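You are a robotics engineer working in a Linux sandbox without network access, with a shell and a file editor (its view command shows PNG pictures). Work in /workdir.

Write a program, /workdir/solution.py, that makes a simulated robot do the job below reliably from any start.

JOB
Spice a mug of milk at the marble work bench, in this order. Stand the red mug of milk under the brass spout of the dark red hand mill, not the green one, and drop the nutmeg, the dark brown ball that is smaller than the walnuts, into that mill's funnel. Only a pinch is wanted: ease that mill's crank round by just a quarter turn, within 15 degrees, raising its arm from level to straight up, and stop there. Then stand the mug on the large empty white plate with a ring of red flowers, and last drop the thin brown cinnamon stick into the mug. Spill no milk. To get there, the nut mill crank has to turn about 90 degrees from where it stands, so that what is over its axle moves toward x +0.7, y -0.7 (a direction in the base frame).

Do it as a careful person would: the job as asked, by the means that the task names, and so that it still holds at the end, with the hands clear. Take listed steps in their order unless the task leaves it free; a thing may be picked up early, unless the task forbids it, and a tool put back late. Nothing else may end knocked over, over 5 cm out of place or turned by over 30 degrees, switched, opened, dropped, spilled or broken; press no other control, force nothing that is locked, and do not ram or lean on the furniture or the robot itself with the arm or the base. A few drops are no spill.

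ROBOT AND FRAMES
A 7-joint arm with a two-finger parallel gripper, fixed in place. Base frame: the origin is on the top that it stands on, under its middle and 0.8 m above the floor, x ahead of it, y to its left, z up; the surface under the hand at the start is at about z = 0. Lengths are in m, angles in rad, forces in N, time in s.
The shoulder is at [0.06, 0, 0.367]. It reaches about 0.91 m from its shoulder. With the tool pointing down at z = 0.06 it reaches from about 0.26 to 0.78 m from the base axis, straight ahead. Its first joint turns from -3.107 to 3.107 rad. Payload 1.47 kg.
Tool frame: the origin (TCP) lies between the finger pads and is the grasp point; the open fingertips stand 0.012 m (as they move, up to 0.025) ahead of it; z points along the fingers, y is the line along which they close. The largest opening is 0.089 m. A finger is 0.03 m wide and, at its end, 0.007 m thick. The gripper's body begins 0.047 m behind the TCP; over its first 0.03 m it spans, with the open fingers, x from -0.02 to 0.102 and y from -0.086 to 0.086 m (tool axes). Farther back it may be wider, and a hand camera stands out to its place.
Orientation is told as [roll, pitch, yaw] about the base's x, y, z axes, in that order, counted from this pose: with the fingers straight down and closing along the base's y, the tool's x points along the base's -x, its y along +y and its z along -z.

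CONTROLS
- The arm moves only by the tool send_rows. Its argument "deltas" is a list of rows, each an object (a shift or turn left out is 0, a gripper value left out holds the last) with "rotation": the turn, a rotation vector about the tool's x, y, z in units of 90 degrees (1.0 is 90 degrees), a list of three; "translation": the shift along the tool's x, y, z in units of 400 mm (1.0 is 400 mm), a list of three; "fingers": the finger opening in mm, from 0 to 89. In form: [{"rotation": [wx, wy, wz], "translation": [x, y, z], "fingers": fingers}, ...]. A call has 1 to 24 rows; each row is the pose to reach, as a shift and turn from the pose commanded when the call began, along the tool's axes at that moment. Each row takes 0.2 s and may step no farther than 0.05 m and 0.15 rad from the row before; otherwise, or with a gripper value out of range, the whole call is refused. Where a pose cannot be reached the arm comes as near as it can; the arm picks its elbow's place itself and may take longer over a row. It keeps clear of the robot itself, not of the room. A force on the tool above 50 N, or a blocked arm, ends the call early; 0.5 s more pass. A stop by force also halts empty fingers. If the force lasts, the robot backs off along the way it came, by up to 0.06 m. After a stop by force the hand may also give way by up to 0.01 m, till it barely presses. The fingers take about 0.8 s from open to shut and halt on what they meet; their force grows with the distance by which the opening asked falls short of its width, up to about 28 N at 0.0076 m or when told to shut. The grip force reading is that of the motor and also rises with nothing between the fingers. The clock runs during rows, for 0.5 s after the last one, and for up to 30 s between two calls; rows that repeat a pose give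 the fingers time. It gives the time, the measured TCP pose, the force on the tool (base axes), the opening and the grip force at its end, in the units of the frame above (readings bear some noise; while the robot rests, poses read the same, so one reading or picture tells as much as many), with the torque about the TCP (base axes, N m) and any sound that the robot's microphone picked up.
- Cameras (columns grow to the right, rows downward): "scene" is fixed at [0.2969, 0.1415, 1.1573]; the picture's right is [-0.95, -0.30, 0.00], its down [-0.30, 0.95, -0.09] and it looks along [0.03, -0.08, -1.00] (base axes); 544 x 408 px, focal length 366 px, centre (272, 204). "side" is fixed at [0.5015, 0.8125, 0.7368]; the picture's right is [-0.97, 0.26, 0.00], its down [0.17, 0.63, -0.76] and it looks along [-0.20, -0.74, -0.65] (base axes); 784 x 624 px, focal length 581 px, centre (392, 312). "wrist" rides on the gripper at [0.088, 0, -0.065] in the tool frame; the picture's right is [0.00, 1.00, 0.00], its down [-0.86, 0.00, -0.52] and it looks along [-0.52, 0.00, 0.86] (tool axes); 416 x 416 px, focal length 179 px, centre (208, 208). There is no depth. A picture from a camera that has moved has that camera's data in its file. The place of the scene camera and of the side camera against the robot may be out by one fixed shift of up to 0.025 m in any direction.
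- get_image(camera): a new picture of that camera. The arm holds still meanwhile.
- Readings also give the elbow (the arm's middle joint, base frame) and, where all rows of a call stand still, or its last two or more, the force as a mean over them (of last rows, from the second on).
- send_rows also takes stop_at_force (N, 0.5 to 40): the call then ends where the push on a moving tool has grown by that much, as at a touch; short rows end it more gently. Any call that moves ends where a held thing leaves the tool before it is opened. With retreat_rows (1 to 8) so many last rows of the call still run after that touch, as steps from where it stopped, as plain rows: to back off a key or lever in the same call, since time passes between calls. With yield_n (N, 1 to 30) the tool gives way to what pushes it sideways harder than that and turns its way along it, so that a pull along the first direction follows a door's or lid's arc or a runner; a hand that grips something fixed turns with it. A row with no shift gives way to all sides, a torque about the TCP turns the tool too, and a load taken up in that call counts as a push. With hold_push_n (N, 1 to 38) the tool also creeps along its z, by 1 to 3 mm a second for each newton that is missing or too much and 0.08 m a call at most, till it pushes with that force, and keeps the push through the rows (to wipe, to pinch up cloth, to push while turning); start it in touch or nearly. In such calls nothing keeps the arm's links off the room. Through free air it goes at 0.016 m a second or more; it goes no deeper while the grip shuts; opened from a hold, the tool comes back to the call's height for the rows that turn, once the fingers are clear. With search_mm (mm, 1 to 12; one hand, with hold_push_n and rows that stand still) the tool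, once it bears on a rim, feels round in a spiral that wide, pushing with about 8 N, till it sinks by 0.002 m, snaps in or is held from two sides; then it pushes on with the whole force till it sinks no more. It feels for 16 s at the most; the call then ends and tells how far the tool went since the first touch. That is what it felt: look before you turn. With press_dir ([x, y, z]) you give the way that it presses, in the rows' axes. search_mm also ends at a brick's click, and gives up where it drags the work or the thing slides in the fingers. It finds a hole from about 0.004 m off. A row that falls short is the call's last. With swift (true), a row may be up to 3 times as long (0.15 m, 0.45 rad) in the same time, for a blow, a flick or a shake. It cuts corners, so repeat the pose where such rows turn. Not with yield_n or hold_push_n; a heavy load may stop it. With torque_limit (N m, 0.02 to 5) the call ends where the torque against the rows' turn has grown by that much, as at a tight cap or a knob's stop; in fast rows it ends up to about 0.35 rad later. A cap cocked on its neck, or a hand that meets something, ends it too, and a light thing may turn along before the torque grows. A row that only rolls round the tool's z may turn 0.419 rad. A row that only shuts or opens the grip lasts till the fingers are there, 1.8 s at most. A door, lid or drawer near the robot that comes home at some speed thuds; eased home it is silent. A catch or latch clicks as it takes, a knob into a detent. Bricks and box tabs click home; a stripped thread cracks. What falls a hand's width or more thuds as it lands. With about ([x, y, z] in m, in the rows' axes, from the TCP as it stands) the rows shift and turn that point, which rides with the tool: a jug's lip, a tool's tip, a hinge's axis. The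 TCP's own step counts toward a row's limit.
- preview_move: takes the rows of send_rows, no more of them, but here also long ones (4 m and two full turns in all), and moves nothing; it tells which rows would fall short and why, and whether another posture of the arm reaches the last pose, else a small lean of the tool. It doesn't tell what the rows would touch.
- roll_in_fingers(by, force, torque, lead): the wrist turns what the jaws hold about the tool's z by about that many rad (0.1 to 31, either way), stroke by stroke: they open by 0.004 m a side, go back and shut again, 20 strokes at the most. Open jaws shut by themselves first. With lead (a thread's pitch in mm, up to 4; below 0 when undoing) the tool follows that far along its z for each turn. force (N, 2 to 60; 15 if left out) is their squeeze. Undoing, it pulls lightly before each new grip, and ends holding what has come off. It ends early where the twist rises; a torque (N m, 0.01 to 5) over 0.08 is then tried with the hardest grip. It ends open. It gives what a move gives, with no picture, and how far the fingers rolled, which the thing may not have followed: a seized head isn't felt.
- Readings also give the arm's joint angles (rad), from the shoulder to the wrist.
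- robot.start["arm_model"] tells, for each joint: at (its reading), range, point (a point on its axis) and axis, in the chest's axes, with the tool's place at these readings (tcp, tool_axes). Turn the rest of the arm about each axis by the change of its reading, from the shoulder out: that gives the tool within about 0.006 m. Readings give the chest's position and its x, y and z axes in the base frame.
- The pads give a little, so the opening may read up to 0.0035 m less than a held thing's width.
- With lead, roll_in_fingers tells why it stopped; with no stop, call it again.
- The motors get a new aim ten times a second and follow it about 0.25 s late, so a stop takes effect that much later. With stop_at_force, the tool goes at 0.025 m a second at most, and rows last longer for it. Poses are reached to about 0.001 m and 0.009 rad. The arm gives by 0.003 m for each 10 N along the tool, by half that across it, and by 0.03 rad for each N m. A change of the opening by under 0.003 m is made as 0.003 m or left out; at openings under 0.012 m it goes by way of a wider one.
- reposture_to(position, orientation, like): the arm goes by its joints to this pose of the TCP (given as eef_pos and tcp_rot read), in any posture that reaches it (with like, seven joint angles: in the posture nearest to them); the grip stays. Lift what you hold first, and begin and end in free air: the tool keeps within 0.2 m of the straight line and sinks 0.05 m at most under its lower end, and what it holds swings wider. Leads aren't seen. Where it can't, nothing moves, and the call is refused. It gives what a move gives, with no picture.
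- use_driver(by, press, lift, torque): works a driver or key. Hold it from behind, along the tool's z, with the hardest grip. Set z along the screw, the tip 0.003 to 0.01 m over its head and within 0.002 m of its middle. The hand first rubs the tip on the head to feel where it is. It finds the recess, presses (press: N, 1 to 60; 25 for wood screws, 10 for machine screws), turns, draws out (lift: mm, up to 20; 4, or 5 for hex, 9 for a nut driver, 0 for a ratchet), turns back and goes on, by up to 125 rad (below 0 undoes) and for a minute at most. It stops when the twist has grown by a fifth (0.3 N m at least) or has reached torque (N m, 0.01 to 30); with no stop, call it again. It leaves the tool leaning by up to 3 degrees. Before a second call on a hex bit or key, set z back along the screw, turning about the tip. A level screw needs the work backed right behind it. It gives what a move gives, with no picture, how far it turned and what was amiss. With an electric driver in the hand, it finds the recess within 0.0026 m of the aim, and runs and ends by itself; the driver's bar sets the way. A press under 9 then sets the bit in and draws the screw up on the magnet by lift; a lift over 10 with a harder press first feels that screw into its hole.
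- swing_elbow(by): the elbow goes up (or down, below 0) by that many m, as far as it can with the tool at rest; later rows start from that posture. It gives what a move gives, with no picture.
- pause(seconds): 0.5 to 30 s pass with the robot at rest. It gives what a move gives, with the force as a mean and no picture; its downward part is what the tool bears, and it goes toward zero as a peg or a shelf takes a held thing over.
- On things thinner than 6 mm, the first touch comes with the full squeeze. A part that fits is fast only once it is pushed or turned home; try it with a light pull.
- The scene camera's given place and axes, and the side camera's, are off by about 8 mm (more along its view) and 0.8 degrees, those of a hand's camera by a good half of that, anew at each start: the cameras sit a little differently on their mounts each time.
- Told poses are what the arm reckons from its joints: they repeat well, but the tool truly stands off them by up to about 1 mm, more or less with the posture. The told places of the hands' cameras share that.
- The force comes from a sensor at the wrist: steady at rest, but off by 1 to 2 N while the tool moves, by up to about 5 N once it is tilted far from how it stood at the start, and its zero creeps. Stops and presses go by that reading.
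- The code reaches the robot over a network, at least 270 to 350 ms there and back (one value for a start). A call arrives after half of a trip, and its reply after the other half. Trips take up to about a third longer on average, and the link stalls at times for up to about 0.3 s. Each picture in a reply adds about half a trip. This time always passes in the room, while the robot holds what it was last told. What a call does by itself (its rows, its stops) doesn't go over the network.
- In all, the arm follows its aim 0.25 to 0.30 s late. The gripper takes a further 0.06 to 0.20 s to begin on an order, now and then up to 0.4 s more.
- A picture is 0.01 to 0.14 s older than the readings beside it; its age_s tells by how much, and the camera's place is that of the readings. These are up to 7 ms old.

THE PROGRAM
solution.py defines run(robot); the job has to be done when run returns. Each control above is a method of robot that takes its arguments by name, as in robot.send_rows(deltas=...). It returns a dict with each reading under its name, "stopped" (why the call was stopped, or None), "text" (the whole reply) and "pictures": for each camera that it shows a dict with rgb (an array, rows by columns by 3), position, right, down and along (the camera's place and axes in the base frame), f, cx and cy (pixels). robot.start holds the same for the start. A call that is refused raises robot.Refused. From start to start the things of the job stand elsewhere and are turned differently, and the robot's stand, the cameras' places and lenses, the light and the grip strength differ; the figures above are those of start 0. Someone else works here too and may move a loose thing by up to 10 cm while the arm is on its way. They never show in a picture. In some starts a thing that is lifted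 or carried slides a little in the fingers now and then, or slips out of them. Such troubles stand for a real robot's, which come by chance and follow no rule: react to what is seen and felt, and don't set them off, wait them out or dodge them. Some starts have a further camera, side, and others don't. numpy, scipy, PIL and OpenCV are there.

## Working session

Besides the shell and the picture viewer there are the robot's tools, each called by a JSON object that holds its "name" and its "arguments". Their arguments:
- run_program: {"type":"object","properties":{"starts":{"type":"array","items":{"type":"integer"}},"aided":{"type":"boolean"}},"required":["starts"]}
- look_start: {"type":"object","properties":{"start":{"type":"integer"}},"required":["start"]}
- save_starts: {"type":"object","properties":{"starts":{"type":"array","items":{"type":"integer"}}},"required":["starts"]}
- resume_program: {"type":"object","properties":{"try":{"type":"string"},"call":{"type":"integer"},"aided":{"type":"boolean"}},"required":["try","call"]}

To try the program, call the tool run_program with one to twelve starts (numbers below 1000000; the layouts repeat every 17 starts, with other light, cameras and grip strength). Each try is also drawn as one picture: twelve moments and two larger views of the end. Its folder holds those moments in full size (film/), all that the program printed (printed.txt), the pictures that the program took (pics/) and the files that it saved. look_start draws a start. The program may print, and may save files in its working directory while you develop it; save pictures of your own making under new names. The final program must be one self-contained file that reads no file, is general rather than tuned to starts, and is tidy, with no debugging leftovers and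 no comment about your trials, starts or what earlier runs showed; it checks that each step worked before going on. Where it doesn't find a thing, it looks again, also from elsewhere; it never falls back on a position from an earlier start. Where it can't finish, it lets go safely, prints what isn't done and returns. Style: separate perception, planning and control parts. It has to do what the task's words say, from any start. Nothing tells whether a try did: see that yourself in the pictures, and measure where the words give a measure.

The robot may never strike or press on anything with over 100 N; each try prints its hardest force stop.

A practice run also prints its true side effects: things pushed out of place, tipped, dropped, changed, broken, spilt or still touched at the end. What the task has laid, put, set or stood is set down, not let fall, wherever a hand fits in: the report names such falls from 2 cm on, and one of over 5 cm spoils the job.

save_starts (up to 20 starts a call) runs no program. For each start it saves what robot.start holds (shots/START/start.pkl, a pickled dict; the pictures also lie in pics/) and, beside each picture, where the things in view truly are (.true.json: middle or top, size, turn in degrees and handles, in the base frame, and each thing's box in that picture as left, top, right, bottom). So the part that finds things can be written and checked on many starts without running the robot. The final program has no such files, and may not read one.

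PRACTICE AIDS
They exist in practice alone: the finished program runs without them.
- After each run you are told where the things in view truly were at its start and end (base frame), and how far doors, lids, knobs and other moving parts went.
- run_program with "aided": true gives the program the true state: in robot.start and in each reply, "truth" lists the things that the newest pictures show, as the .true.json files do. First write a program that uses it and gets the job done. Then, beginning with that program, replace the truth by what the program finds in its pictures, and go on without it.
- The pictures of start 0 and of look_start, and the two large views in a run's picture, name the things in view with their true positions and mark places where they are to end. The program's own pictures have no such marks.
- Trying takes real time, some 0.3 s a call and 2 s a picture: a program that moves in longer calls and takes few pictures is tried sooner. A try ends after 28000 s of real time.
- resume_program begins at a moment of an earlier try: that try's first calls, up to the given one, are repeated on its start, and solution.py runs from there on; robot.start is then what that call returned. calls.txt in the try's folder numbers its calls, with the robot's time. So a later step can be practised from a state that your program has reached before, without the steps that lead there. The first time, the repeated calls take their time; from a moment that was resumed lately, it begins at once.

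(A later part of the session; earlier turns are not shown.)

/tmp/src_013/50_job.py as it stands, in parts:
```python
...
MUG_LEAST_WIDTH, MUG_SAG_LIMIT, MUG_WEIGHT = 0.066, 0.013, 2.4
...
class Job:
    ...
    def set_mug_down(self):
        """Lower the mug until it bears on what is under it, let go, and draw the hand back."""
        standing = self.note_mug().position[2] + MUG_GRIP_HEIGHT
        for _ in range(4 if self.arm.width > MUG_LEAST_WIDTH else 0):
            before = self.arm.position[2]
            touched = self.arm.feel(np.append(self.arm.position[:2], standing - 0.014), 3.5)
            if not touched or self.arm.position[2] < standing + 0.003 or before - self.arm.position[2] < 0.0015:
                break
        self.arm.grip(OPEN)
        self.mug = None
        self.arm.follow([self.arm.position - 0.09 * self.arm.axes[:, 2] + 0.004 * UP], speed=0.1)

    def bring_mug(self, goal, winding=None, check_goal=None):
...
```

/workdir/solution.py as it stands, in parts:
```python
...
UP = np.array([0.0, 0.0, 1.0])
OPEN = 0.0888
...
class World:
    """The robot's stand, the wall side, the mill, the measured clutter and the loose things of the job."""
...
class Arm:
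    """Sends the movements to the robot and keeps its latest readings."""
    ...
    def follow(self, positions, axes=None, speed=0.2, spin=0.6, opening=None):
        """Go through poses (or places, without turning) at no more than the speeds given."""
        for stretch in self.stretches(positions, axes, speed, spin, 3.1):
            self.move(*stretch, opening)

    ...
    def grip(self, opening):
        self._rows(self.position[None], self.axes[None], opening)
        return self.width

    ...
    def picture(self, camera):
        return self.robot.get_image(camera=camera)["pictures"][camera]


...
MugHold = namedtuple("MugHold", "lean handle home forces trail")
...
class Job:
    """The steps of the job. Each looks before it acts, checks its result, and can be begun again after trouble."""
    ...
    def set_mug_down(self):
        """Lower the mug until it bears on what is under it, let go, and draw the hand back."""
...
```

View /workdir/v/a.png

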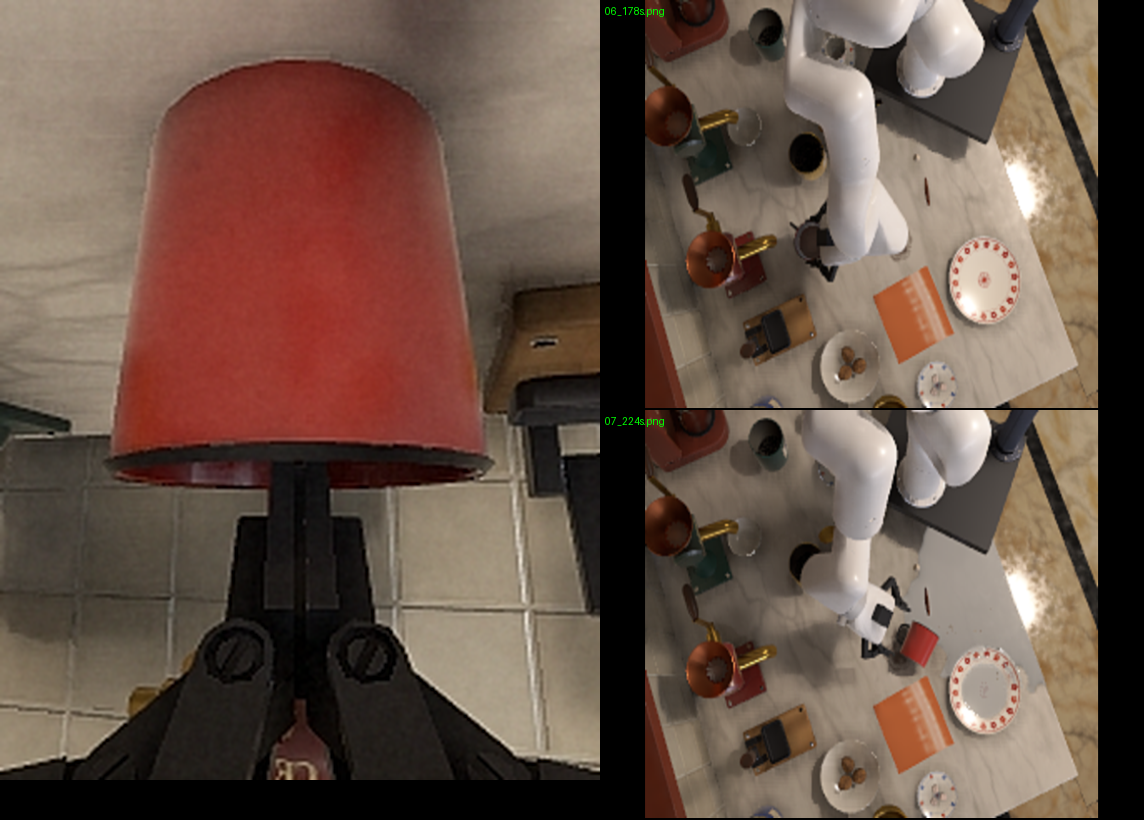

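View /workdir/v/b.png

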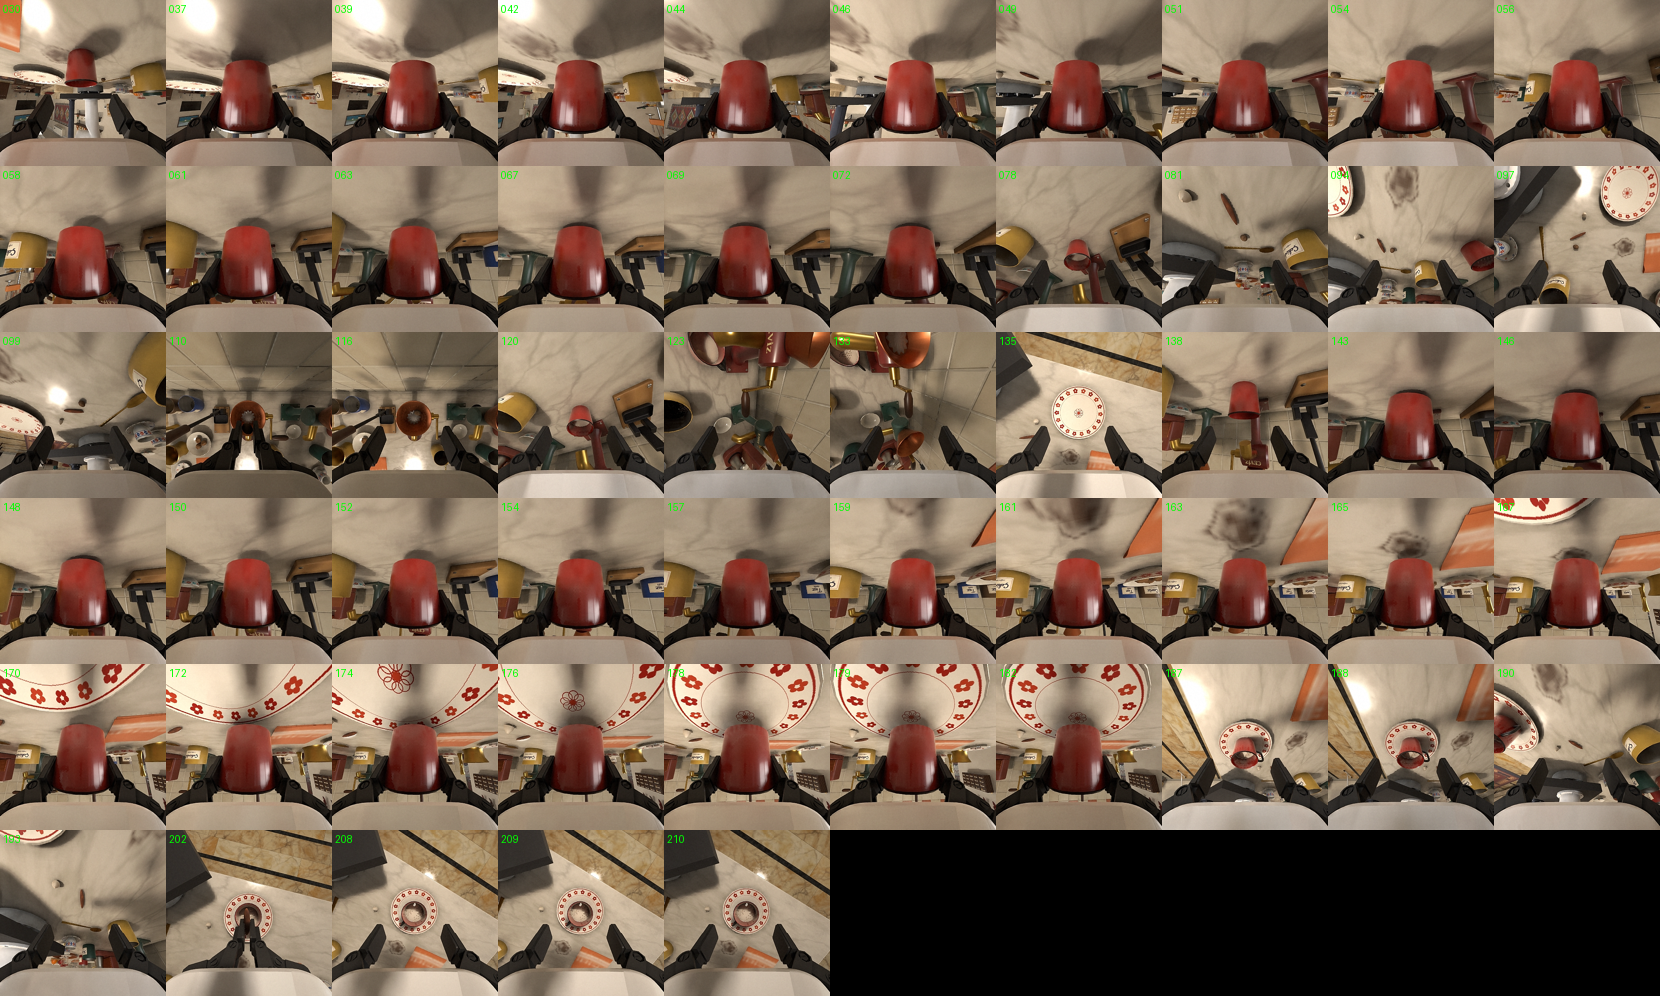

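```bash
cd /workdir; python3 - <<'E'
p='src/50_job.py'; s=open(p).read()
def rep(a,b):
    global s
    assert s.count(a)==1,(s.count(a),a); s=s.replace(a,b)
rep('''        """Lower the mug until it bears on what is under it, let go, and draw the hand back."""
''','''        """Lower the mug until it bears on what is under it, let go, and draw the hand back.

        Fingers that have lost the mug may reach into its mouth, so they are lifted clear before they open wide.
        """
''')
rep('''                break
        self.arm.grip(OPEN)
        self.mug = None
''','''                break
        if self.arm.width <= MUG_LEAST_WIDTH:
            self.arm.grip(self.arm.width + 0.008)
            self.arm.follow([self.arm.position + 0.032 * UP], speed=0.05)
        self.arm.grip(OPEN)
        self.mug = None
''')
open(p,'w').write(s)
E
python3 dev/build.py final; diff solution.py /tmp/solution_013.py; export OMP_NUM_THREADS=1 OPENBLAS_NUM_THREADS=1; timeout 40 python3 dev/dry.py 10 2>&1 | tail -2 | cut -c1-120
```

```text
1936,1939c1936
<         """Lower the mug until it bears on what is under it, let go, and draw the hand back.
< 
<         Fingers that have lost the mug may reach into its mouth, so they are lifted clear before they open wide.
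<         """
---
>         """Lower the mug until it bears on what is under it, let go, and draw the hand back."""
1946,1948d1942
<         if self.arm.width <= MUG_LEAST_WIDTH:
<             self.arm.grip(self.arm.width + 0.008)
<             self.arm.follow([self.arm.position + 0.032 * UP], speed=0.05)
== 10 None The job is done.
   wall 6 sim 207 calls 220 ['mug tilt45u', 'nut tilt17u', 'cra tilt50u', 'mug tilt45u', 'cin tilt17u'] {'plan_look': 0.
```

{"name": "run_program", "arguments": {"starts": [78,80,81,82,83,84,85,86,88,91,95]}}

```text
start 78: the program ran to its end; ended at 251 s after 150 calls; force stops 0; side effects: none; picture: runs/014_start78/film.png
truly, at the start (base frame, m): enamel mug middle [0.459, 0.028, 0.038], turned -102.0 degrees; spot under the nut mill spout top [0.541, -0.187, 0.0], turned -135.0 degrees; nutmeg middle [0.331, -0.021, 0.009], turned -111.0 degrees; nut mill hopper top [0.615, -0.262, 0.23], turned -135.0 degrees; nut mill crank middle [0.492, -0.296, 0.19], turned to -0.0 degrees (shut 0.0, open 360.0); dessert plate middle [0.401, 0.333, 0.011], turned 139.0 degrees; cinnamon stick middle [0.278, 0.119, 0.005], turned -148.0 degrees
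truly, at the end (base frame, m): enamel mug middle [0.417, 0.333, 0.044], turned 0.0 degrees; spot under the nut mill spout top [0.541, -0.187, 0.0], turned -135.0 degrees; nutmeg middle [9.093, -26.91, -100.806], turned -3.0 degrees; nut mill hopper top [0.615, -0.262, 0.23], turned -135.0 degrees; nut mill crank middle [0.535, -0.339, 0.253], turned to 88.3 degrees (shut 0.0, open 360.0); dessert plate middle [0.401, 0.333, 0.011], turned 139.0 degrees; cinnamon stick middle [0.404, 0.333, 0.02], turned -89.0 degrees; bench cloth middle [0.541, 0.193, 0.001], its own corners [[0.539, 0.305, 0.001], [0.432, 0.185, 0.001], [0.434, 0.179, 0.002], [0.539, 0.301, 0.003]], 56% lying open; rock salt lump middle [0.647, 0.294, 0.012], turned -135.0 degrees; rock salt lump middle [0.654, 0.319, 0.012], turned 105.0 degrees; salt saucer middle [0.658, 0.304, 0.008], turned -136.0 degrees; rock salt lump middle [0.672, 0.3, 0.012], turned -15.0 degrees; garlic clove middle [0.219, 0.064, 0.011], turned -135.0 degrees; walnut middle [0.698, 0.103, 0.025], turned -50.0 degrees; brass mortar middle [0.771, 0.219, 0.039], turned -135.0 degrees; walnut middle [0.688, 0.066, 0.025], turned -104.0 degrees
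truly, parts that move: nut mill crank turns from 0 (shut) to 360 (open) degrees: -0 at the start, -0 to 88.3 on the way, 88.3 at the end; nutcracker lever turns from -75 (shut) to 11 (open) degrees: -75 at the start, -75 to -75 on the way, -75 at the end; coffee mill crank turns from 0 (shut) to 360 (open) degrees: 90 at the start, 90 to 90 on the way, 90 at the end; coffee machine start button slides from 0 (shut) to 2 (open) mm: -0 at the start, -0 to -0 on the way, -0 at the end
The job is done.

start 80: the program ran to its end; ended at 293 s after 168 calls; force stops 0; side effects: none; picture: runs/014_start80/film.png
truly, at the start (base frame, m): enamel mug middle [0.324, 0.236, 0.038], turned -46.0 degrees; spot under the nut mill spout top [0.541, -0.117, 0.0], turned -135.0 degrees; nutmeg middle [0.27, 0.078, 0.009], turned -138.0 degrees; nut mill hopper top [0.615, -0.191, 0.23], turned -135.0 degrees; nut mill crank middle [0.492, -0.226, 0.19], turned to -0.0 degrees (shut 0.0, open 360.0); dessert plate middle [0.413, 0.465, 0.011], turned 115.0 degrees; cinnamon stick middle [0.362, 0.151, 0.005], turned 38.0 degrees; tea glass middle [0.57, -0.256, 0.712], turned -58.0 degrees; tea glass middle [0.632, -0.19, 0.712], turned -80.0 degrees; tea glass middle [0.698, -0.129, 0.712], turned -58.0 degrees; tea glass middle [0.753, -0.185, 0.712], turned -107.0 degrees; coffee mill crank middle [0.346, -0.46, 0.263], turned to 90.0 degrees (shut 0.0, open 360.0); tea glass middle [0.76, -0.068, 0.712], turned -87.0 degrees
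truly, at the end (base frame, m): enamel mug middle [0.421, 0.467, 0.044], turned 17.0 degrees; spot under the nut mill spout top [0.541, -0.117, 0.0], turned -135.0 degrees; nutmeg middle [9.095, -26.84, -100.795], turned 140.0 degrees; nut mill hopper top [0.615, -0.191, 0.23], turned -135.0 degrees; nut mill crank middle [0.533, -0.267, 0.252], turned to 85.9 degrees (shut 0.0, open 360.0); dessert plate middle [0.413, 0.465, 0.011], turned 115.0 degrees; cinnamon stick middle [0.403, 0.469, 0.024], turned 52.0 degrees; bench cloth middle [0.541, 0.264, 0.001], its own corners [[0.539, 0.376, 0.001], [0.432, 0.255, 0.001], [0.434, 0.25, 0.002], [0.539, 0.372, 0.003]], 56% lying open; rock salt lump middle [0.654, 0.389, 0.012], turned 105.0 degrees; rock salt lump middle [0.647, 0.364, 0.012], turned -135.0 degrees; salt saucer middle [0.658, 0.375, 0.008], turned -136.0 degrees; rock salt lump middle [0.672, 0.371, 0.012], turned -15.0 degrees; garlic clove middle [0.219, 0.134, 0.011], turned -135.0 degrees; brass mortar middle [0.771, 0.29, 0.039], turned -135.0 degrees; walnut middle [0.698, 0.174, 0.025], turned -50.0 degrees
truly, parts that move: nut mill crank turns from 0 (shut) to 360 (open) degrees: -0 at the start, -0.8 to 85.9 on the way, 85.9 at the end; coffee mill crank turns from 0 (shut) to 360 (open) degrees: 90 at the start, 90 to 90 on the way, 90 at the end; nutcracker lever turns from -75 (shut) to 11 (open) degrees: -75 at the start, -75 to -75 on the way, -75 at the end; coffee machine start button slides from 0 (shut) to 2 (open) mm: -0 at the start, -0 to -0 on the way, -0 at the end
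The job is done.

start 81: the program ran to its end; ended at 278 s after 162 calls; force stops 0; side effects: none; picture: runs/014_start81/film.png
truly, at the start (base frame, m): enamel mug middle [0.444, 0.027, 0.038], turned -160.0 degrees; spot under the nut mill spout top [0.541, -0.187, 0.0], turned -135.0 degrees; nutmeg middle [0.284, -0.126, 0.009], turned 1.0 degrees; nut mill hopper top [0.615, -0.262, 0.23], turned -135.0 degrees; nut mill crank middle [0.492, -0.296, 0.19], turned to -0.0 degrees (shut 0.0, open 360.0); dessert plate middle [0.49, 0.472, 0.011], turned -123.0 degrees; cinnamon stick middle [0.279, 0.025, 0.005], turned -83.0 degrees
truly, at the end (base frame, m): enamel mug middle [0.501, 0.466, 0.044], turned -19.0 degrees; spot under the nut mill spout top [0.541, -0.187, 0.0], turned -135.0 degrees; nutmeg middle [9.08, -26.904, -100.806], turned -101.0 degrees; nut mill hopper top [0.615, -0.262, 0.23], turned -135.0 degrees; nut mill crank middle [0.535, -0.339, 0.253], turned to 88.5 degrees (shut 0.0, open 360.0); dessert plate middle [0.49, 0.472, 0.011], turned -123.0 degrees; cinnamon stick middle [0.486, 0.471, 0.027], turned -91.0 degrees; rock salt lump middle [0.654, 0.319, 0.012], turned 105.0 degrees; rock salt lump middle [0.647, 0.293, 0.012], turned -135.0 degrees; salt saucer middle [0.658, 0.304, 0.008], turned -136.0 degrees; rock salt lump middle [0.672, 0.3, 0.012], turned -15.0 degrees; bench cloth middle [0.541, 0.193, 0.001], its own corners [[0.539, 0.305, 0.001], [0.432, 0.185, 0.001], [0.434, 0.179, 0.002], [0.539, 0.301, 0.003]], 56% lying open; brass mortar middle [0.771, 0.219, 0.039], turned -135.0 degrees
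truly, parts that move: nut mill crank turns from 0 (shut) to 360 (open) degrees: -0 at the start, -0.6 to 88.5 on the way, 88.5 at the end; nutcracker lever turns from -75 (shut) to 11 (open) degrees: -75 at the start, -75 to -75 on the way, -75 at the end; coffee mill crank turns from 0 (shut) to 360 (open) degrees: 90 at the start, 90 to 90 on the way, 90 at the end; coffee machine start button slides from 0 (shut) to 2 (open) mm: -0 at the start, -0 to -0 on the way, -0 at the end
The job is done.

start 82: the program ran to its end; ended at 321 s after 197 calls; force stops 0; side effects: none; picture: runs/014_start82/film.png
truly, at the start (base frame, m): enamel mug middle [0.28, 0.264, 0.038], turned 47.0 degrees; spot under the nut mill spout top [0.541, -0.187, 0.0], turned -135.0 degrees; nutmeg middle [0.397, 0.028, 0.009], turned -76.0 degrees; nut mill hopper top [0.615, -0.262, 0.23], turned -135.0 degrees; nut mill crank middle [0.492, -0.296, 0.19], turned to -0.0 degrees (shut 0.0, open 360.0); dessert plate middle [0.446, 0.47, 0.011], turned -123.0 degrees; cinnamon stick middle [0.291, 0.043, 0.005], turned -80.0 degrees
truly, at the end (base frame, m): enamel mug middle [0.434, 0.461, 0.044], turned -146.0 degrees; spot under the nut mill spout top [0.541, -0.187, 0.0], turned -135.0 degrees; nutmeg middle [9.097, -26.909, -100.795], turned -63.0 degrees; nut mill hopper top [0.615, -0.262, 0.23], turned -135.0 degrees; nut mill crank middle [0.536, -0.34, 0.253], turned to 89.8 degrees (shut 0.0, open 360.0); dessert plate middle [0.446, 0.47, 0.011], turned -123.0 degrees; cinnamon stick middle [0.447, 0.47, 0.023], turned -56.0 degrees; rock salt lump middle [0.654, 0.319, 0.012], turned 105.0 degrees; rock salt lump middle [0.647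, 0.294, 0.012], turned -135.0 degrees; salt saucer middle [0.658, 0.304, 0.008], turned -136.0 degrees; rock salt lump middle [0.672, 0.3, 0.012], turned -15.0 degrees; bench cloth middle [0.541, 0.193, 0.001], its own corners [[0.539, 0.305, 0.001], [0.432, 0.185, 0.001], [0.434, 0.179, 0.002], [0.539, 0.301, 0.003]], 56% lying open; brass mortar middle [0.771, 0.219, 0.039], turned -135.0 degrees
truly, parts that move: nut mill crank turns from 0 (shut) to 360 (open) degrees: -0 at the start, -0 to 89.8 on the way, 89.8 at the end; nutcracker lever turns from -75 (shut) to 11 (open) degrees: -75 at the start, -75 to -75 on the way, -75 at the end; coffee mill crank turns from 0 (shut) to 360 (open) degrees: 90 at the start, 90 to 90 on the way, 90 at the end
Trouble: the mug has slid in the fingers.
The job is done.

start 83: the program ran to its end; ended at 284 s after 155 calls; force stops 0; side effects: none; picture: runs/014_start83/film.png
truly, at the start (base frame, m): enamel mug middle [0.349, 0.146, 0.038], turned 35.0 degrees; spot under the nut mill spout top [0.576, -0.152, 0.0], turned -135.0 degrees; nutmeg middle [0.272, 0.042, 0.009], turned -55.0 degrees; nut mill hopper top [0.651, -0.226, 0.23], turned -135.0 degrees; nut mill crank middle [0.527, -0.261, 0.19], turned to -0.0 degrees (shut 0.0, open 360.0); dessert plate middle [0.398, 0.393, 0.011], turned 143.0 degrees; cinnamon stick middle [0.282, 0.215, 0.005], turned -155.0 degrees; coffee mill crank middle [0.381, -0.496, 0.263], turned to 90.0 degrees (shut 0.0, open 360.0)
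truly, at the end (base frame, m): enamel mug middle [0.382, 0.387, 0.044], turned -179.0 degrees; spot under the nut mill spout top [0.576, -0.152, 0.0], turned -135.0 degrees; nutmeg middle [9.129, -26.87, -100.791], turned -77.0 degrees; nut mill hopper top [0.651, -0.226, 0.23], turned -135.0 degrees; nut mill crank middle [0.571, -0.305, 0.253], turned to 89.2 degrees (shut 0.0, open 360.0); dessert plate middle [0.398, 0.393, 0.011], turned 143.0 degrees; cinnamon stick middle [0.397, 0.386, 0.025], turned 165.0 degrees; bench cloth middle [0.577, 0.228, 0.001], its own corners [[0.574, 0.341, 0.001], [0.467, 0.22, 0.001], [0.47, 0.214, 0.002], [0.574, 0.337, 0.003]], 56% lying open; rock salt lump middle [0.682, 0.329, 0.012], turned -135.0 degrees; rock salt lump middle [0.689, 0.354, 0.012], turned 105.0 degrees; salt saucer middle [0.693, 0.34, 0.008], turned -136.0 degrees; garlic clove middle [0.255, 0.099, 0.011], turned -135.0 degrees; rock salt lump middle [0.707, 0.336, 0.012], turned -15.0 degrees
truly, parts that move: nut mill crank turns from 0 (shut) to 360 (open) degrees: -0 at the start, -0 to 89.2 on the way, 89.2 at the end; coffee mill crank turns from 0 (shut) to 360 (open) degrees: 90 at the start, 90 to 90 on the way, 90 at the end; nutcracker lever turns from -75 (shut) to 11 (open) degrees: -75 at the start, -75 to -75 on the way, -75 at the end
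The job is done.

start 84: the program ran to its end; ended at 280 s after 168 calls; force stops 0; side effects: none; picture: runs/014_start84/film.png
truly, at the start (base frame, m): enamel mug middle [0.289, 0.017, 0.038], turned 167.0 degrees; spot under the nut mill spout top [0.3, -0.515, 0.0], turned -180.0 degrees; nutmeg middle [0.296, -0.097, 0.009], turned -23.0 degrees; nut mill hopper top [0.3, -0.62, 0.23], turned -180.0 degrees; nut mill crank middle [0.188, -0.557, 0.19], turned to -0.0 degrees (shut 0.0, open 360.0); dessert plate middle [0.52, -0.022, 0.011], turned 23.0 degrees; cinnamon stick middle [0.178, -0.106, 0.005], turned -53.0 degrees; coffee mill crank middle [-0.081, -0.62, 0.263], turned to 90.0 degrees (shut 0.0, open 360.0)
truly, at the end (base frame, m): enamel mug middle [0.523, -0.038, 0.044], turned -82.0 degrees; spot under the nut mill spout top [0.3, -0.515, 0.0], turned -180.0 degrees; nutmeg middle [-12.541, -25.448, -100.798], turned -73.0 degrees; nut mill hopper top [0.3, -0.62, 0.23], turned -180.0 degrees; nut mill crank middle [0.188, -0.619, 0.253], turned to 88.7 degrees (shut 0.0, open 360.0); dessert plate middle [0.52, -0.022, 0.011], turned 23.0 degrees; cinnamon stick middle [0.519, -0.024, 0.024], turned -76.0 degrees; bench cloth middle [0.569, -0.246, 0.001], its own corners [[0.647, -0.165, 0.001], [0.486, -0.175, 0.001], [0.484, -0.18, 0.002], [0.644, -0.168, 0.003]], 56% lying open; garlic clove middle [0.25, -0.11, 0.011], turned 180.0 degrees; rock salt lump middle [0.715, -0.25, 0.012], turned -180.0 degrees; rock salt lump middle [0.738, -0.237, 0.012], turned 60.0 degrees; salt saucer middle [0.73, -0.25, 0.008], turned 179.0 degrees; rock salt lump middle [0.737, -0.263, 0.012], turned -60.0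 degrees
truly, parts that move: nut mill crank turns from 0 (shut) to 360 (open) degrees: -0 at the start, -0 to 88.7 on the way, 88.7 at the end; coffee mill crank turns from 0 (shut) to 360 (open) degrees: 90 at the start, 90 to 90 on the way, 90 at the end; nutcracker lever turns from -75 (shut) to 11 (open) degrees: -75 at the start, -75 to -75 on the way, -75 at the end
The job is done.

start 85: the program ran to its end; ended at 270 s after 151 calls; force stops 0; side effects: none; picture: runs/014_start85/film.png
truly, at the start (base frame, m): enamel mug middle [0.447, 0.094, 0.038], turned 28.0 degrees; spot under the nut mill spout top [0.576, -0.152, 0.0], turned -135.0 degrees; nutmeg middle [0.231, 0.21, 0.009], turned -155.0 degrees; nut mill hopper top [0.651, -0.226, 0.23], turned -135.0 degrees; nut mill crank middle [0.527, -0.261, 0.19], turned to -0.0 degrees (shut 0.0, open 360.0); dessert plate middle [0.354, 0.316, 0.011], turned -169.0 degrees; cinnamon stick middle [0.217, -0.005, 0.005], turned 2.0 degrees
truly, at the end (base frame, m): enamel mug middle [0.348, 0.331, 0.044], turned 120.0 degrees; spot under the nut mill spout top [0.576, -0.152, 0.0], turned -135.0 degrees; nutmeg middle [9.132, -26.875, -100.797], turned 169.0 degrees; nut mill hopper top [0.651, -0.226, 0.23], turned -135.0 degrees; nut mill crank middle [0.571, -0.305, 0.253], turned to 89.5 degrees (shut 0.0, open 360.0); dessert plate middle [0.354, 0.316, 0.011], turned -169.0 degrees; cinnamon stick middle [0.358, 0.328, 0.038], turned 93.0 degrees; garlic clove middle [0.255, 0.099, 0.011], turned -135.0 degrees; bench cloth middle [0.577, 0.228, 0.001], its own corners [[0.574, 0.341, 0.001], [0.467, 0.22, 0.001], [0.47, 0.214, 0.002], [0.574, 0.337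, 0.003]], 56% lying open; rock salt lump middle [0.682, 0.329, 0.012], turned -135.0 degrees; rock salt lump middle [0.689, 0.354, 0.012], turned 105.0 degrees; salt saucer middle [0.693, 0.34, 0.008], turned -136.0 degrees; rock salt lump middle [0.707, 0.336, 0.012], turned -15.0 degrees
truly, parts that move: nut mill crank turns from 0 (shut) to 360 (open) degrees: -0 at the start, -0.1 to 89.5 on the way, 89.5 at the end; nutcracker lever turns from -75 (shut) to 11 (open) degrees: -75 at the start, -75 to -75 on the way, -75 at the end; coffee mill crank turns from 0 (shut) to 360 (open) degrees: 90 at the start, 90 to 90 on the way, 90 at the end; coffee machine start button slides from 0 (shut) to 2 (open) mm: -0 at the start, -0 to -0 on the way, -0 at the end
The job is done.

start 86: the program ran to its end; ended at 278 s after 159 calls; force stops 0; side effects: none; picture: runs/014_start86/film.png
truly, at the start (base frame, m): enamel mug middle [0.411, 0.142, 0.038], turned -153.0 degrees; spot under the nut mill spout top [0.576, -0.152, 0.0], turned -135.0 degrees; nutmeg middle [0.385, -0.028, 0.009], turned 130.0 degrees; nut mill hopper top [0.651, -0.226, 0.23], turned -135.0 degrees; nut mill crank middle [0.527, -0.261, 0.19], turned to -0.0 degrees (shut 0.0, open 360.0); dessert plate middle [0.346, 0.35, 0.011], turned 74.0 degrees; cinnamon stick middle [0.418, 0.023, 0.005], turned -114.0 degrees
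truly, at the end (base frame, m): enamel mug middle [0.36, 0.349, 0.044], turned -2.0 degrees; spot under the nut mill spout top [0.576, -0.152, 0.0], turned -135.0 degrees; nutmeg middle [9.124, -26.877, -100.798], turned 162.0 degrees; nut mill hopper top [0.651, -0.226, 0.23], turned -135.0 degrees; nut mill crank middle [0.572, -0.306, 0.253], turned to 90.6 degrees (shut 0.0, open 360.0); dessert plate middle [0.346, 0.35, 0.011], turned 74.0 degrees; cinnamon stick middle [0.347, 0.35, 0.021], turned -48.0 degrees; bench cloth middle [0.577, 0.228, 0.001], its own corners [[0.574, 0.341, 0.001], [0.467, 0.22, 0.001], [0.47, 0.214, 0.002], [0.574, 0.337, 0.003]], 56% lying open; garlic clove middle [0.255, 0.099, 0.011], turned -135.0 degrees; rock salt lump middle [0.682, 0.329, 0.012], turned -135.0 degrees; rock salt lump middle [0.689, 0.354, 0.012], turned 105.0 degrees; salt saucer middle [0.693, 0.34, 0.008], turned -136.0 degrees; rock salt lump middle [0.707, 0.336, 0.012], turned -15.0 degrees
truly, parts that move: nut mill crank turns from 0 (shut) to 360 (open) degrees: -0 at the start, -0 to 90.6 on the way, 90.6 at the end; nutcracker lever turns from -75 (shut) to 11 (open) degrees: -75 at the start, -75 to -75 on the way, -75 at the end; coffee mill crank turns from 0 (shut) to 360 (open) degrees: 90 at the start, 90 to 90 on the way, 90 at the end; coffee machine start button slides from 0 (shut) to 2 (open) mm: -0 at the start, -0 to -0 on the way, -0 at the end
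The job is done.

start 88: the program ran to its end; ended at 298 s after 173 calls; force stops 0; side effects: none; picture: runs/014_start88/film.png
truly, at the start (base frame, m): enamel mug middle [0.439, 0.144, 0.038], turned -129.0 degrees; spot under the nut mill spout top [0.576, -0.152, 0.0], turned -135.0 degrees; nutmeg middle [0.541, 0.114, 0.009], turned 7.0 degrees; nut mill hopper top [0.651, -0.226, 0.23], turned -135.0 degrees; nut mill crank middle [0.527, -0.261, 0.19], turned to -0.0 degrees (shut 0.0, open 360.0); dessert plate middle [0.375, 0.339, 0.011], turned 149.0 degrees; cinnamon stick middle [0.196, 0.077, 0.005], turned -110.0 degrees
truly, at the end (base frame, m): enamel mug middle [0.357, 0.338, 0.044], turned 176.0 degrees; spot under the nut mill spout top [0.576, -0.152, 0.0], turned -135.0 degrees; nutmeg middle [9.124, -26.875, -100.793], turned 30.0 degrees; nut mill hopper top [0.651, -0.226, 0.23], turned -135.0 degrees; nut mill crank middle [0.571, -0.305, 0.253], turned to 89.3 degrees (shut 0.0, open 360.0); dessert plate middle [0.375, 0.339, 0.011], turned 149.0 degrees; cinnamon stick middle [0.377, 0.339, 0.023], turned -87.0 degrees; bench cloth middle [0.574, 0.215, 0.002], its own corners [[0.57, 0.327, 0.001], [0.465, 0.206, 0.001], [0.467, 0.2, 0.002], [0.57, 0.324, 0.003]], 55% lying open; garlic clove middle [0.255, 0.099, 0.011], turned -135.0 degrees; rock salt lump middle [0.682, 0.329, 0.012], turned -135.0 degrees; rock salt lump middle [0.689, 0.354, 0.012], turned 105.0 degrees; salt saucer middle [0.693, 0.339, 0.008], turned -136.0 degrees; rock salt lump middle [0.707, 0.336, 0.012], turned -15.0 degrees; walnut middle [0.733, 0.138, 0.025], turned -50.0 degrees
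truly, parts that move: nut mill crank turns from 0 (shut) to 360 (open) degrees: -0 at the start, -0 to 89.3 on the way, 89.3 at the end; nutcracker lever turns from -75 (shut) to 11 (open) degrees: -75 at the start, -75 to -75 on the way, -75 at the end; coffee mill crank turns from 0 (shut) to 360 (open) degrees: 90 at the start, 90 to 90 on the way, 90 at the end; coffee machine start button slides from 0 (shut) to 2 (open) mm: -0 at the start, -0 to -0 on the way, -0 at the end
The job is done.

start 91: the program ran to its end; ended at 294 s after 161 calls; force stops 0; side effects: none; picture: runs/014_start91/film.png
truly, at the start (base frame, m): enamel mug middle [0.401, -0.092, 0.038], turned -124.0 degrees; spot under the nut mill spout top [0.576, 0.082, 0.0], turned -45.0 degrees; nutmeg middle [0.421, -0.381, 0.009], turned 119.0 degrees; nut mill hopper top [0.65, 0.156, 0.23], turned -45.0 degrees; nut mill crank middle [0.685, 0.033, 0.19], turned to -0.0 degrees (shut 0.0, open 360.0); dessert plate middle [0.165, -0.175, 0.011], turned 51.0 degrees; cinnamon stick middle [0.31, -0.329, 0.005], turned -117.0 degrees; nutcracker lever middle [0.517, 0.262, 0.235], turned to -75.0 degrees (shut -75.0, open 11.0)
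truly, at the end (base frame, m): enamel mug middle [0.153, -0.211, 0.044], turned -114.0 degrees; spot under the nut mill spout top [0.576, 0.082, 0.0], turned -45.0 degrees; nutmeg middle [27.3, 8.637, -100.799], turned -91.0 degrees; nut mill hopper top [0.65, 0.156, 0.23], turned -45.0 degrees; nut mill crank middle [0.727, 0.075, 0.253], turned to 87.2 degrees (shut 0.0, open 360.0); dessert plate middle [0.165, -0.175, 0.011], turned 51.0 degrees; cinnamon stick middle [0.155, -0.2, 0.023], turned 151.0 degrees; garlic clove middle [0.325, -0.24, 0.011], turned -45.0 degrees; bench cloth middle [0.196, 0.082, 0.001], its own corners [[0.084, 0.079, 0.001], [0.204, -0.027, 0.001], [0.21, -0.025, 0.002], [0.088, 0.079, 0.003]], 56% lying open; soup spoon middle [0.53, -0.261, 0.003], turned 45.0 degrees; rock salt lump middle [0.095, 0.187, 0.012], turned -45.0 degrees
truly, parts that move: nut mill crank turns from 0 (shut) to 360 (open) degrees: -0 at the start, -0 to 87.2 on the way, 87.2 at the end; nutcracker lever turns from -75 (shut) to 11 (open) degrees: -75 at the start, -75 to -75 on the way, -75 at the end; coffee mill crank turns from 0 (shut) to 360 (open) degrees: 90 at the start, 90 to 90 on the way, 90 at the end
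The job is done.

start 95: the program ran to its end; ended at 266 s after 150 calls; force stops 0; side effects: none; picture: runs/014_start95/film.png
truly, at the start (base frame, m): enamel mug middle [0.459, 0.028, 0.038], turned -102.0 degrees; spot under the nut mill spout top [0.541, -0.187, 0.0], turned -135.0 degrees; nutmeg middle [0.331, -0.021, 0.009], turned -111.0 degrees; nut mill hopper top [0.615, -0.262, 0.23], turned -135.0 degrees; nut mill crank middle [0.492, -0.296, 0.19], turned to -0.0 degrees (shut 0.0, open 360.0); dessert plate middle [0.401, 0.333, 0.011], turned 139.0 degrees; cinnamon stick middle [0.278, 0.119, 0.005], turned -148.0 degrees; tea glass middle [0.632, -0.26, 0.712], turned -80.0 degrees; tea glass middle [0.698, -0.2, 0.712], turned -58.0 degrees; tea glass middle [0.57, -0.327, 0.712], turned -58.0 degrees; tea glass middle [0.76, -0.139, 0.712], turned -87.0 degrees
truly, at the end (base frame, m): enamel mug middle [0.413, 0.331, 0.044], turned -10.0 degrees; spot under the nut mill spout top [0.541, -0.187, 0.0], turned -135.0 degrees; nutmeg middle [9.094, -26.903, -100.791], turned 126.0 degrees; nut mill hopper top [0.615, -0.262, 0.23], turned -135.0 degrees; nut mill crank middle [0.535, -0.339, 0.253], turned to 88.4 degrees (shut 0.0, open 360.0); dessert plate middle [0.401, 0.333, 0.011], turned 139.0 degrees; cinnamon stick middle [0.399, 0.335, 0.021], turned -55.0 degrees; bench cloth middle [0.541, 0.193, 0.001], its own corners [[0.539, 0.305, 0.001], [0.432, 0.185, 0.001], [0.434, 0.179, 0.002], [0.539, 0.301, 0.003]], 56% lying open; rock salt lump middle [0.647, 0.294, 0.012], turned -135.0 degrees; rock salt lump middle [0.654, 0.319, 0.012], turned 105.0 degrees; salt saucer middle [0.658, 0.304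, 0.008], turned -136.0 degrees; rock salt lump middle [0.672, 0.3, 0.012], turned -15.0 degrees; garlic clove middle [0.219, 0.064, 0.011], turned -135.0 degrees; walnut middle [0.698, 0.103, 0.025], turned -50.0 degrees; brass mortar middle [0.771, 0.219, 0.039], turned -135.0 degrees; walnut middle [0.688, 0.066, 0.025], turned -104.0 degrees
truly, parts that move: nut mill crank turns from 0 (shut) to 360 (open) degrees: -0 at the start, -0 to 88.4 on the way, 88.4 at the end; nutcracker lever turns from -75 (shut) to 11 (open) degrees: -75 at the start, -75 to -75 on the way, -75 at the end; coffee mill crank turns from 0 (shut) to 360 (open) degrees: 90 at the start, 90 to 90 on the way, 90 at the end; coffee machine start button slides from 0 (shut) to 2 (open) mm: -0 at the start, -0 to -0 on the way, -0 at the end
The job is done.
```

```bash
cd /workdir; cp solution.py /tmp/solution_014.py; cat >> solution.py <<'E'


def run(robot):
    job = Job.__new__(Job)
    job.arm, job.world, job.held = Arm(robot), World(), None
    print("width", job.arm.width, "tcp", job.arm.position)
    job.mug = MugHold(0.78, 0.0, np.zeros(3), [-2.4], [])
    job.set_mug_down()
    job.arm.picture("wrist")
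    print("width", job.arm.width, "tcp", job.arm.position)
E
```

```text
(no output)
```

{"name": "resume_program", "arguments": {"try": "013_start78", "call": 98}}

```text
start 78: the program ran to its end; ended at 189 s after 5 calls; force stops 0; side effects: none; picture: runs/015_start78/film.png
truly, at the start (base frame, m): enamel mug middle [0.459, 0.028, 0.038], turned -102.0 degrees; spot under the nut mill spout top [0.541, -0.187, 0.0], turned -135.0 degrees; nutmeg middle [0.331, -0.021, 0.009], turned -111.0 degrees; nut mill hopper top [0.615, -0.262, 0.23], turned -135.0 degrees; nut mill crank middle [0.492, -0.296, 0.19], turned to -0.0 degrees (shut 0.0, open 360.0); dessert plate middle [0.401, 0.333, 0.011], turned 139.0 degrees; cinnamon stick middle [0.278, 0.119, 0.005], turned -148.0 degrees
truly, at the end (base frame, m): enamel mug middle [0.513, -0.09, 0.038], turned -85.0 degrees; spot under the nut mill spout top [0.541, -0.187, 0.0], turned -135.0 degrees; nutmeg middle [9.095, -26.904, -100.791], turned -170.0 degrees; nut mill hopper top [0.615, -0.262, 0.23], turned -135.0 degrees; nut mill crank middle [0.535, -0.339, 0.253], turned to 88.7 degrees (shut 0.0, open 360.0); dessert plate middle [0.401, 0.333, 0.011], turned 139.0 degrees; cinnamon stick middle [0.278, 0.119, 0.005], turned -148.0 degrees; nutcracker lever middle [0.722, -0.128, 0.235], turned to -75.0 degrees (shut -75.0, open 11.0); coffee bean tin middle [0.339, -0.198, 0.043], turned -135.0 degrees; walnut middle [0.688, 0.066, 0.025], turned -104.0 degrees; bench cloth middle [0.541, 0.193, 0.001], its own corners [[0.539, 0.305, 0.001], [0.432, 0.185, 0.001], [0.434, 0.179, 0.002], [0.539, 0.301, 0.003]], 56% lying open; walnut middle [0.698, 0.103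, 0.025], turned -50.0 degrees; nut bowl middle [0.704, 0.081, 0.021], turned -135.0 degrees; walnut middle [0.725, 0.076, 0.025], turned -11.0 degrees; garlic clove middle [0.219, 0.064, 0.011], turned -135.0 degrees; soup spoon middle [0.198, -0.141, 0.003], turned -45.0 degrees
truly, parts that move: nut mill crank turns from 0 (shut) to 360 (open) degrees: -0 at the start, -0 to 88.7 on the way, 88.7 at the end; nutcracker lever turns from -75 (shut) to 11 (open) degrees: -75 at the start, -75 to -75 on the way, -75 at the end; coffee mill crank turns from 0 (shut) to 360 (open) degrees: 90 at the start, 90 to 90 on the way, 90 at the end; coffee machine start button slides from 0 (shut) to 2 (open) mm: -0 at the start, -0 to -0 on the way, -0 at the end
width 0.0 tcp [ 0.5089 -0.0708  0.0989]
width 0.0888 tcp [ 0.4764 -0.0158  0.1982]
```

```bash
cd /workdir; cp /tmp/solution_014.py solution.py; cmp solution.py runs/014_start95/solution.py && echo "solution.py is the tested file"; ls -d runs/015*
```

```text
solution.py is the tested file
runs/015_start78
```

View /workdir/runs/014_start82/film.png

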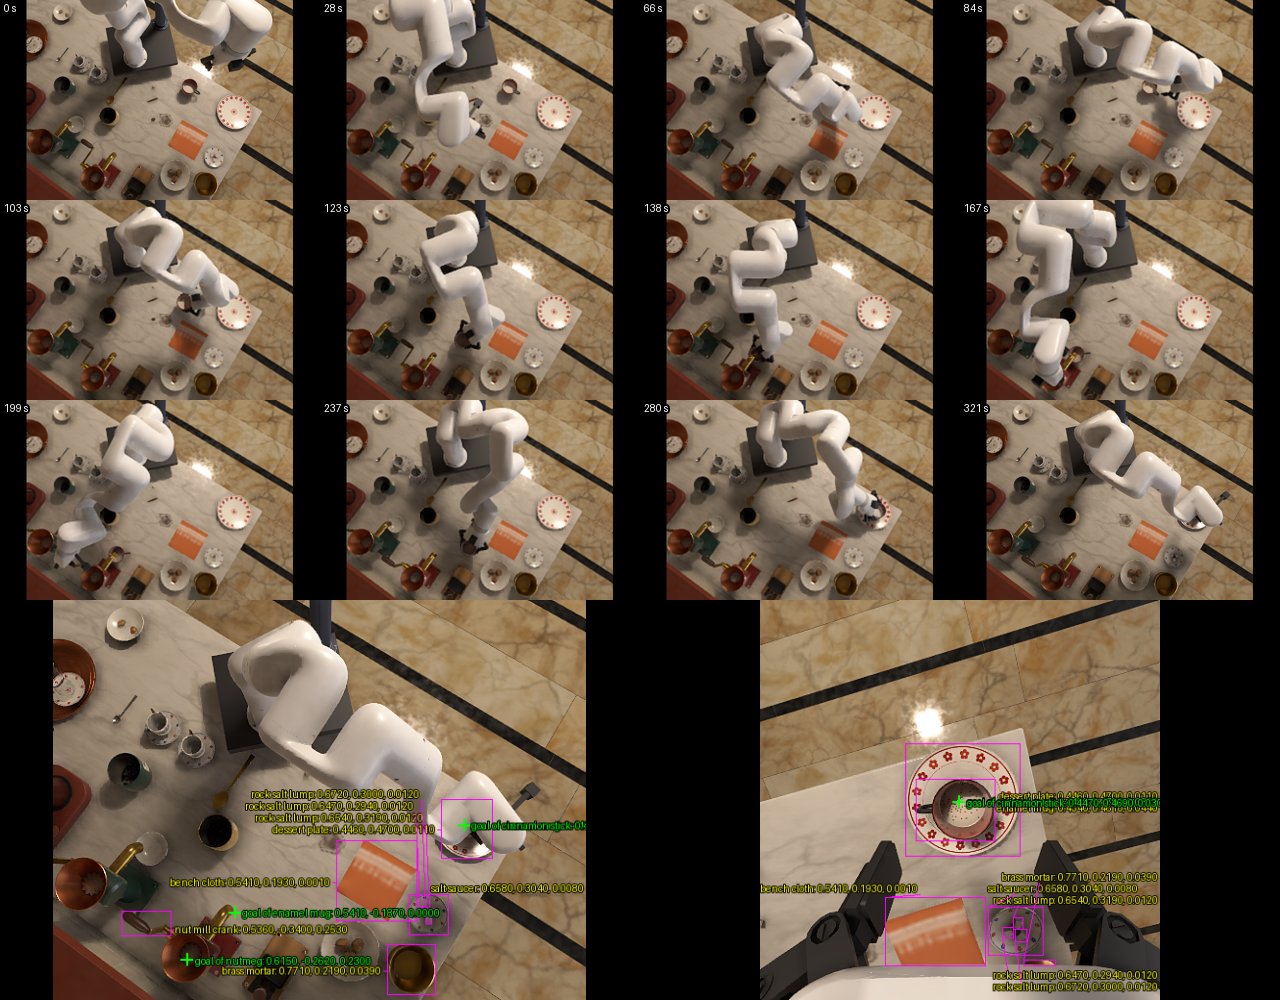

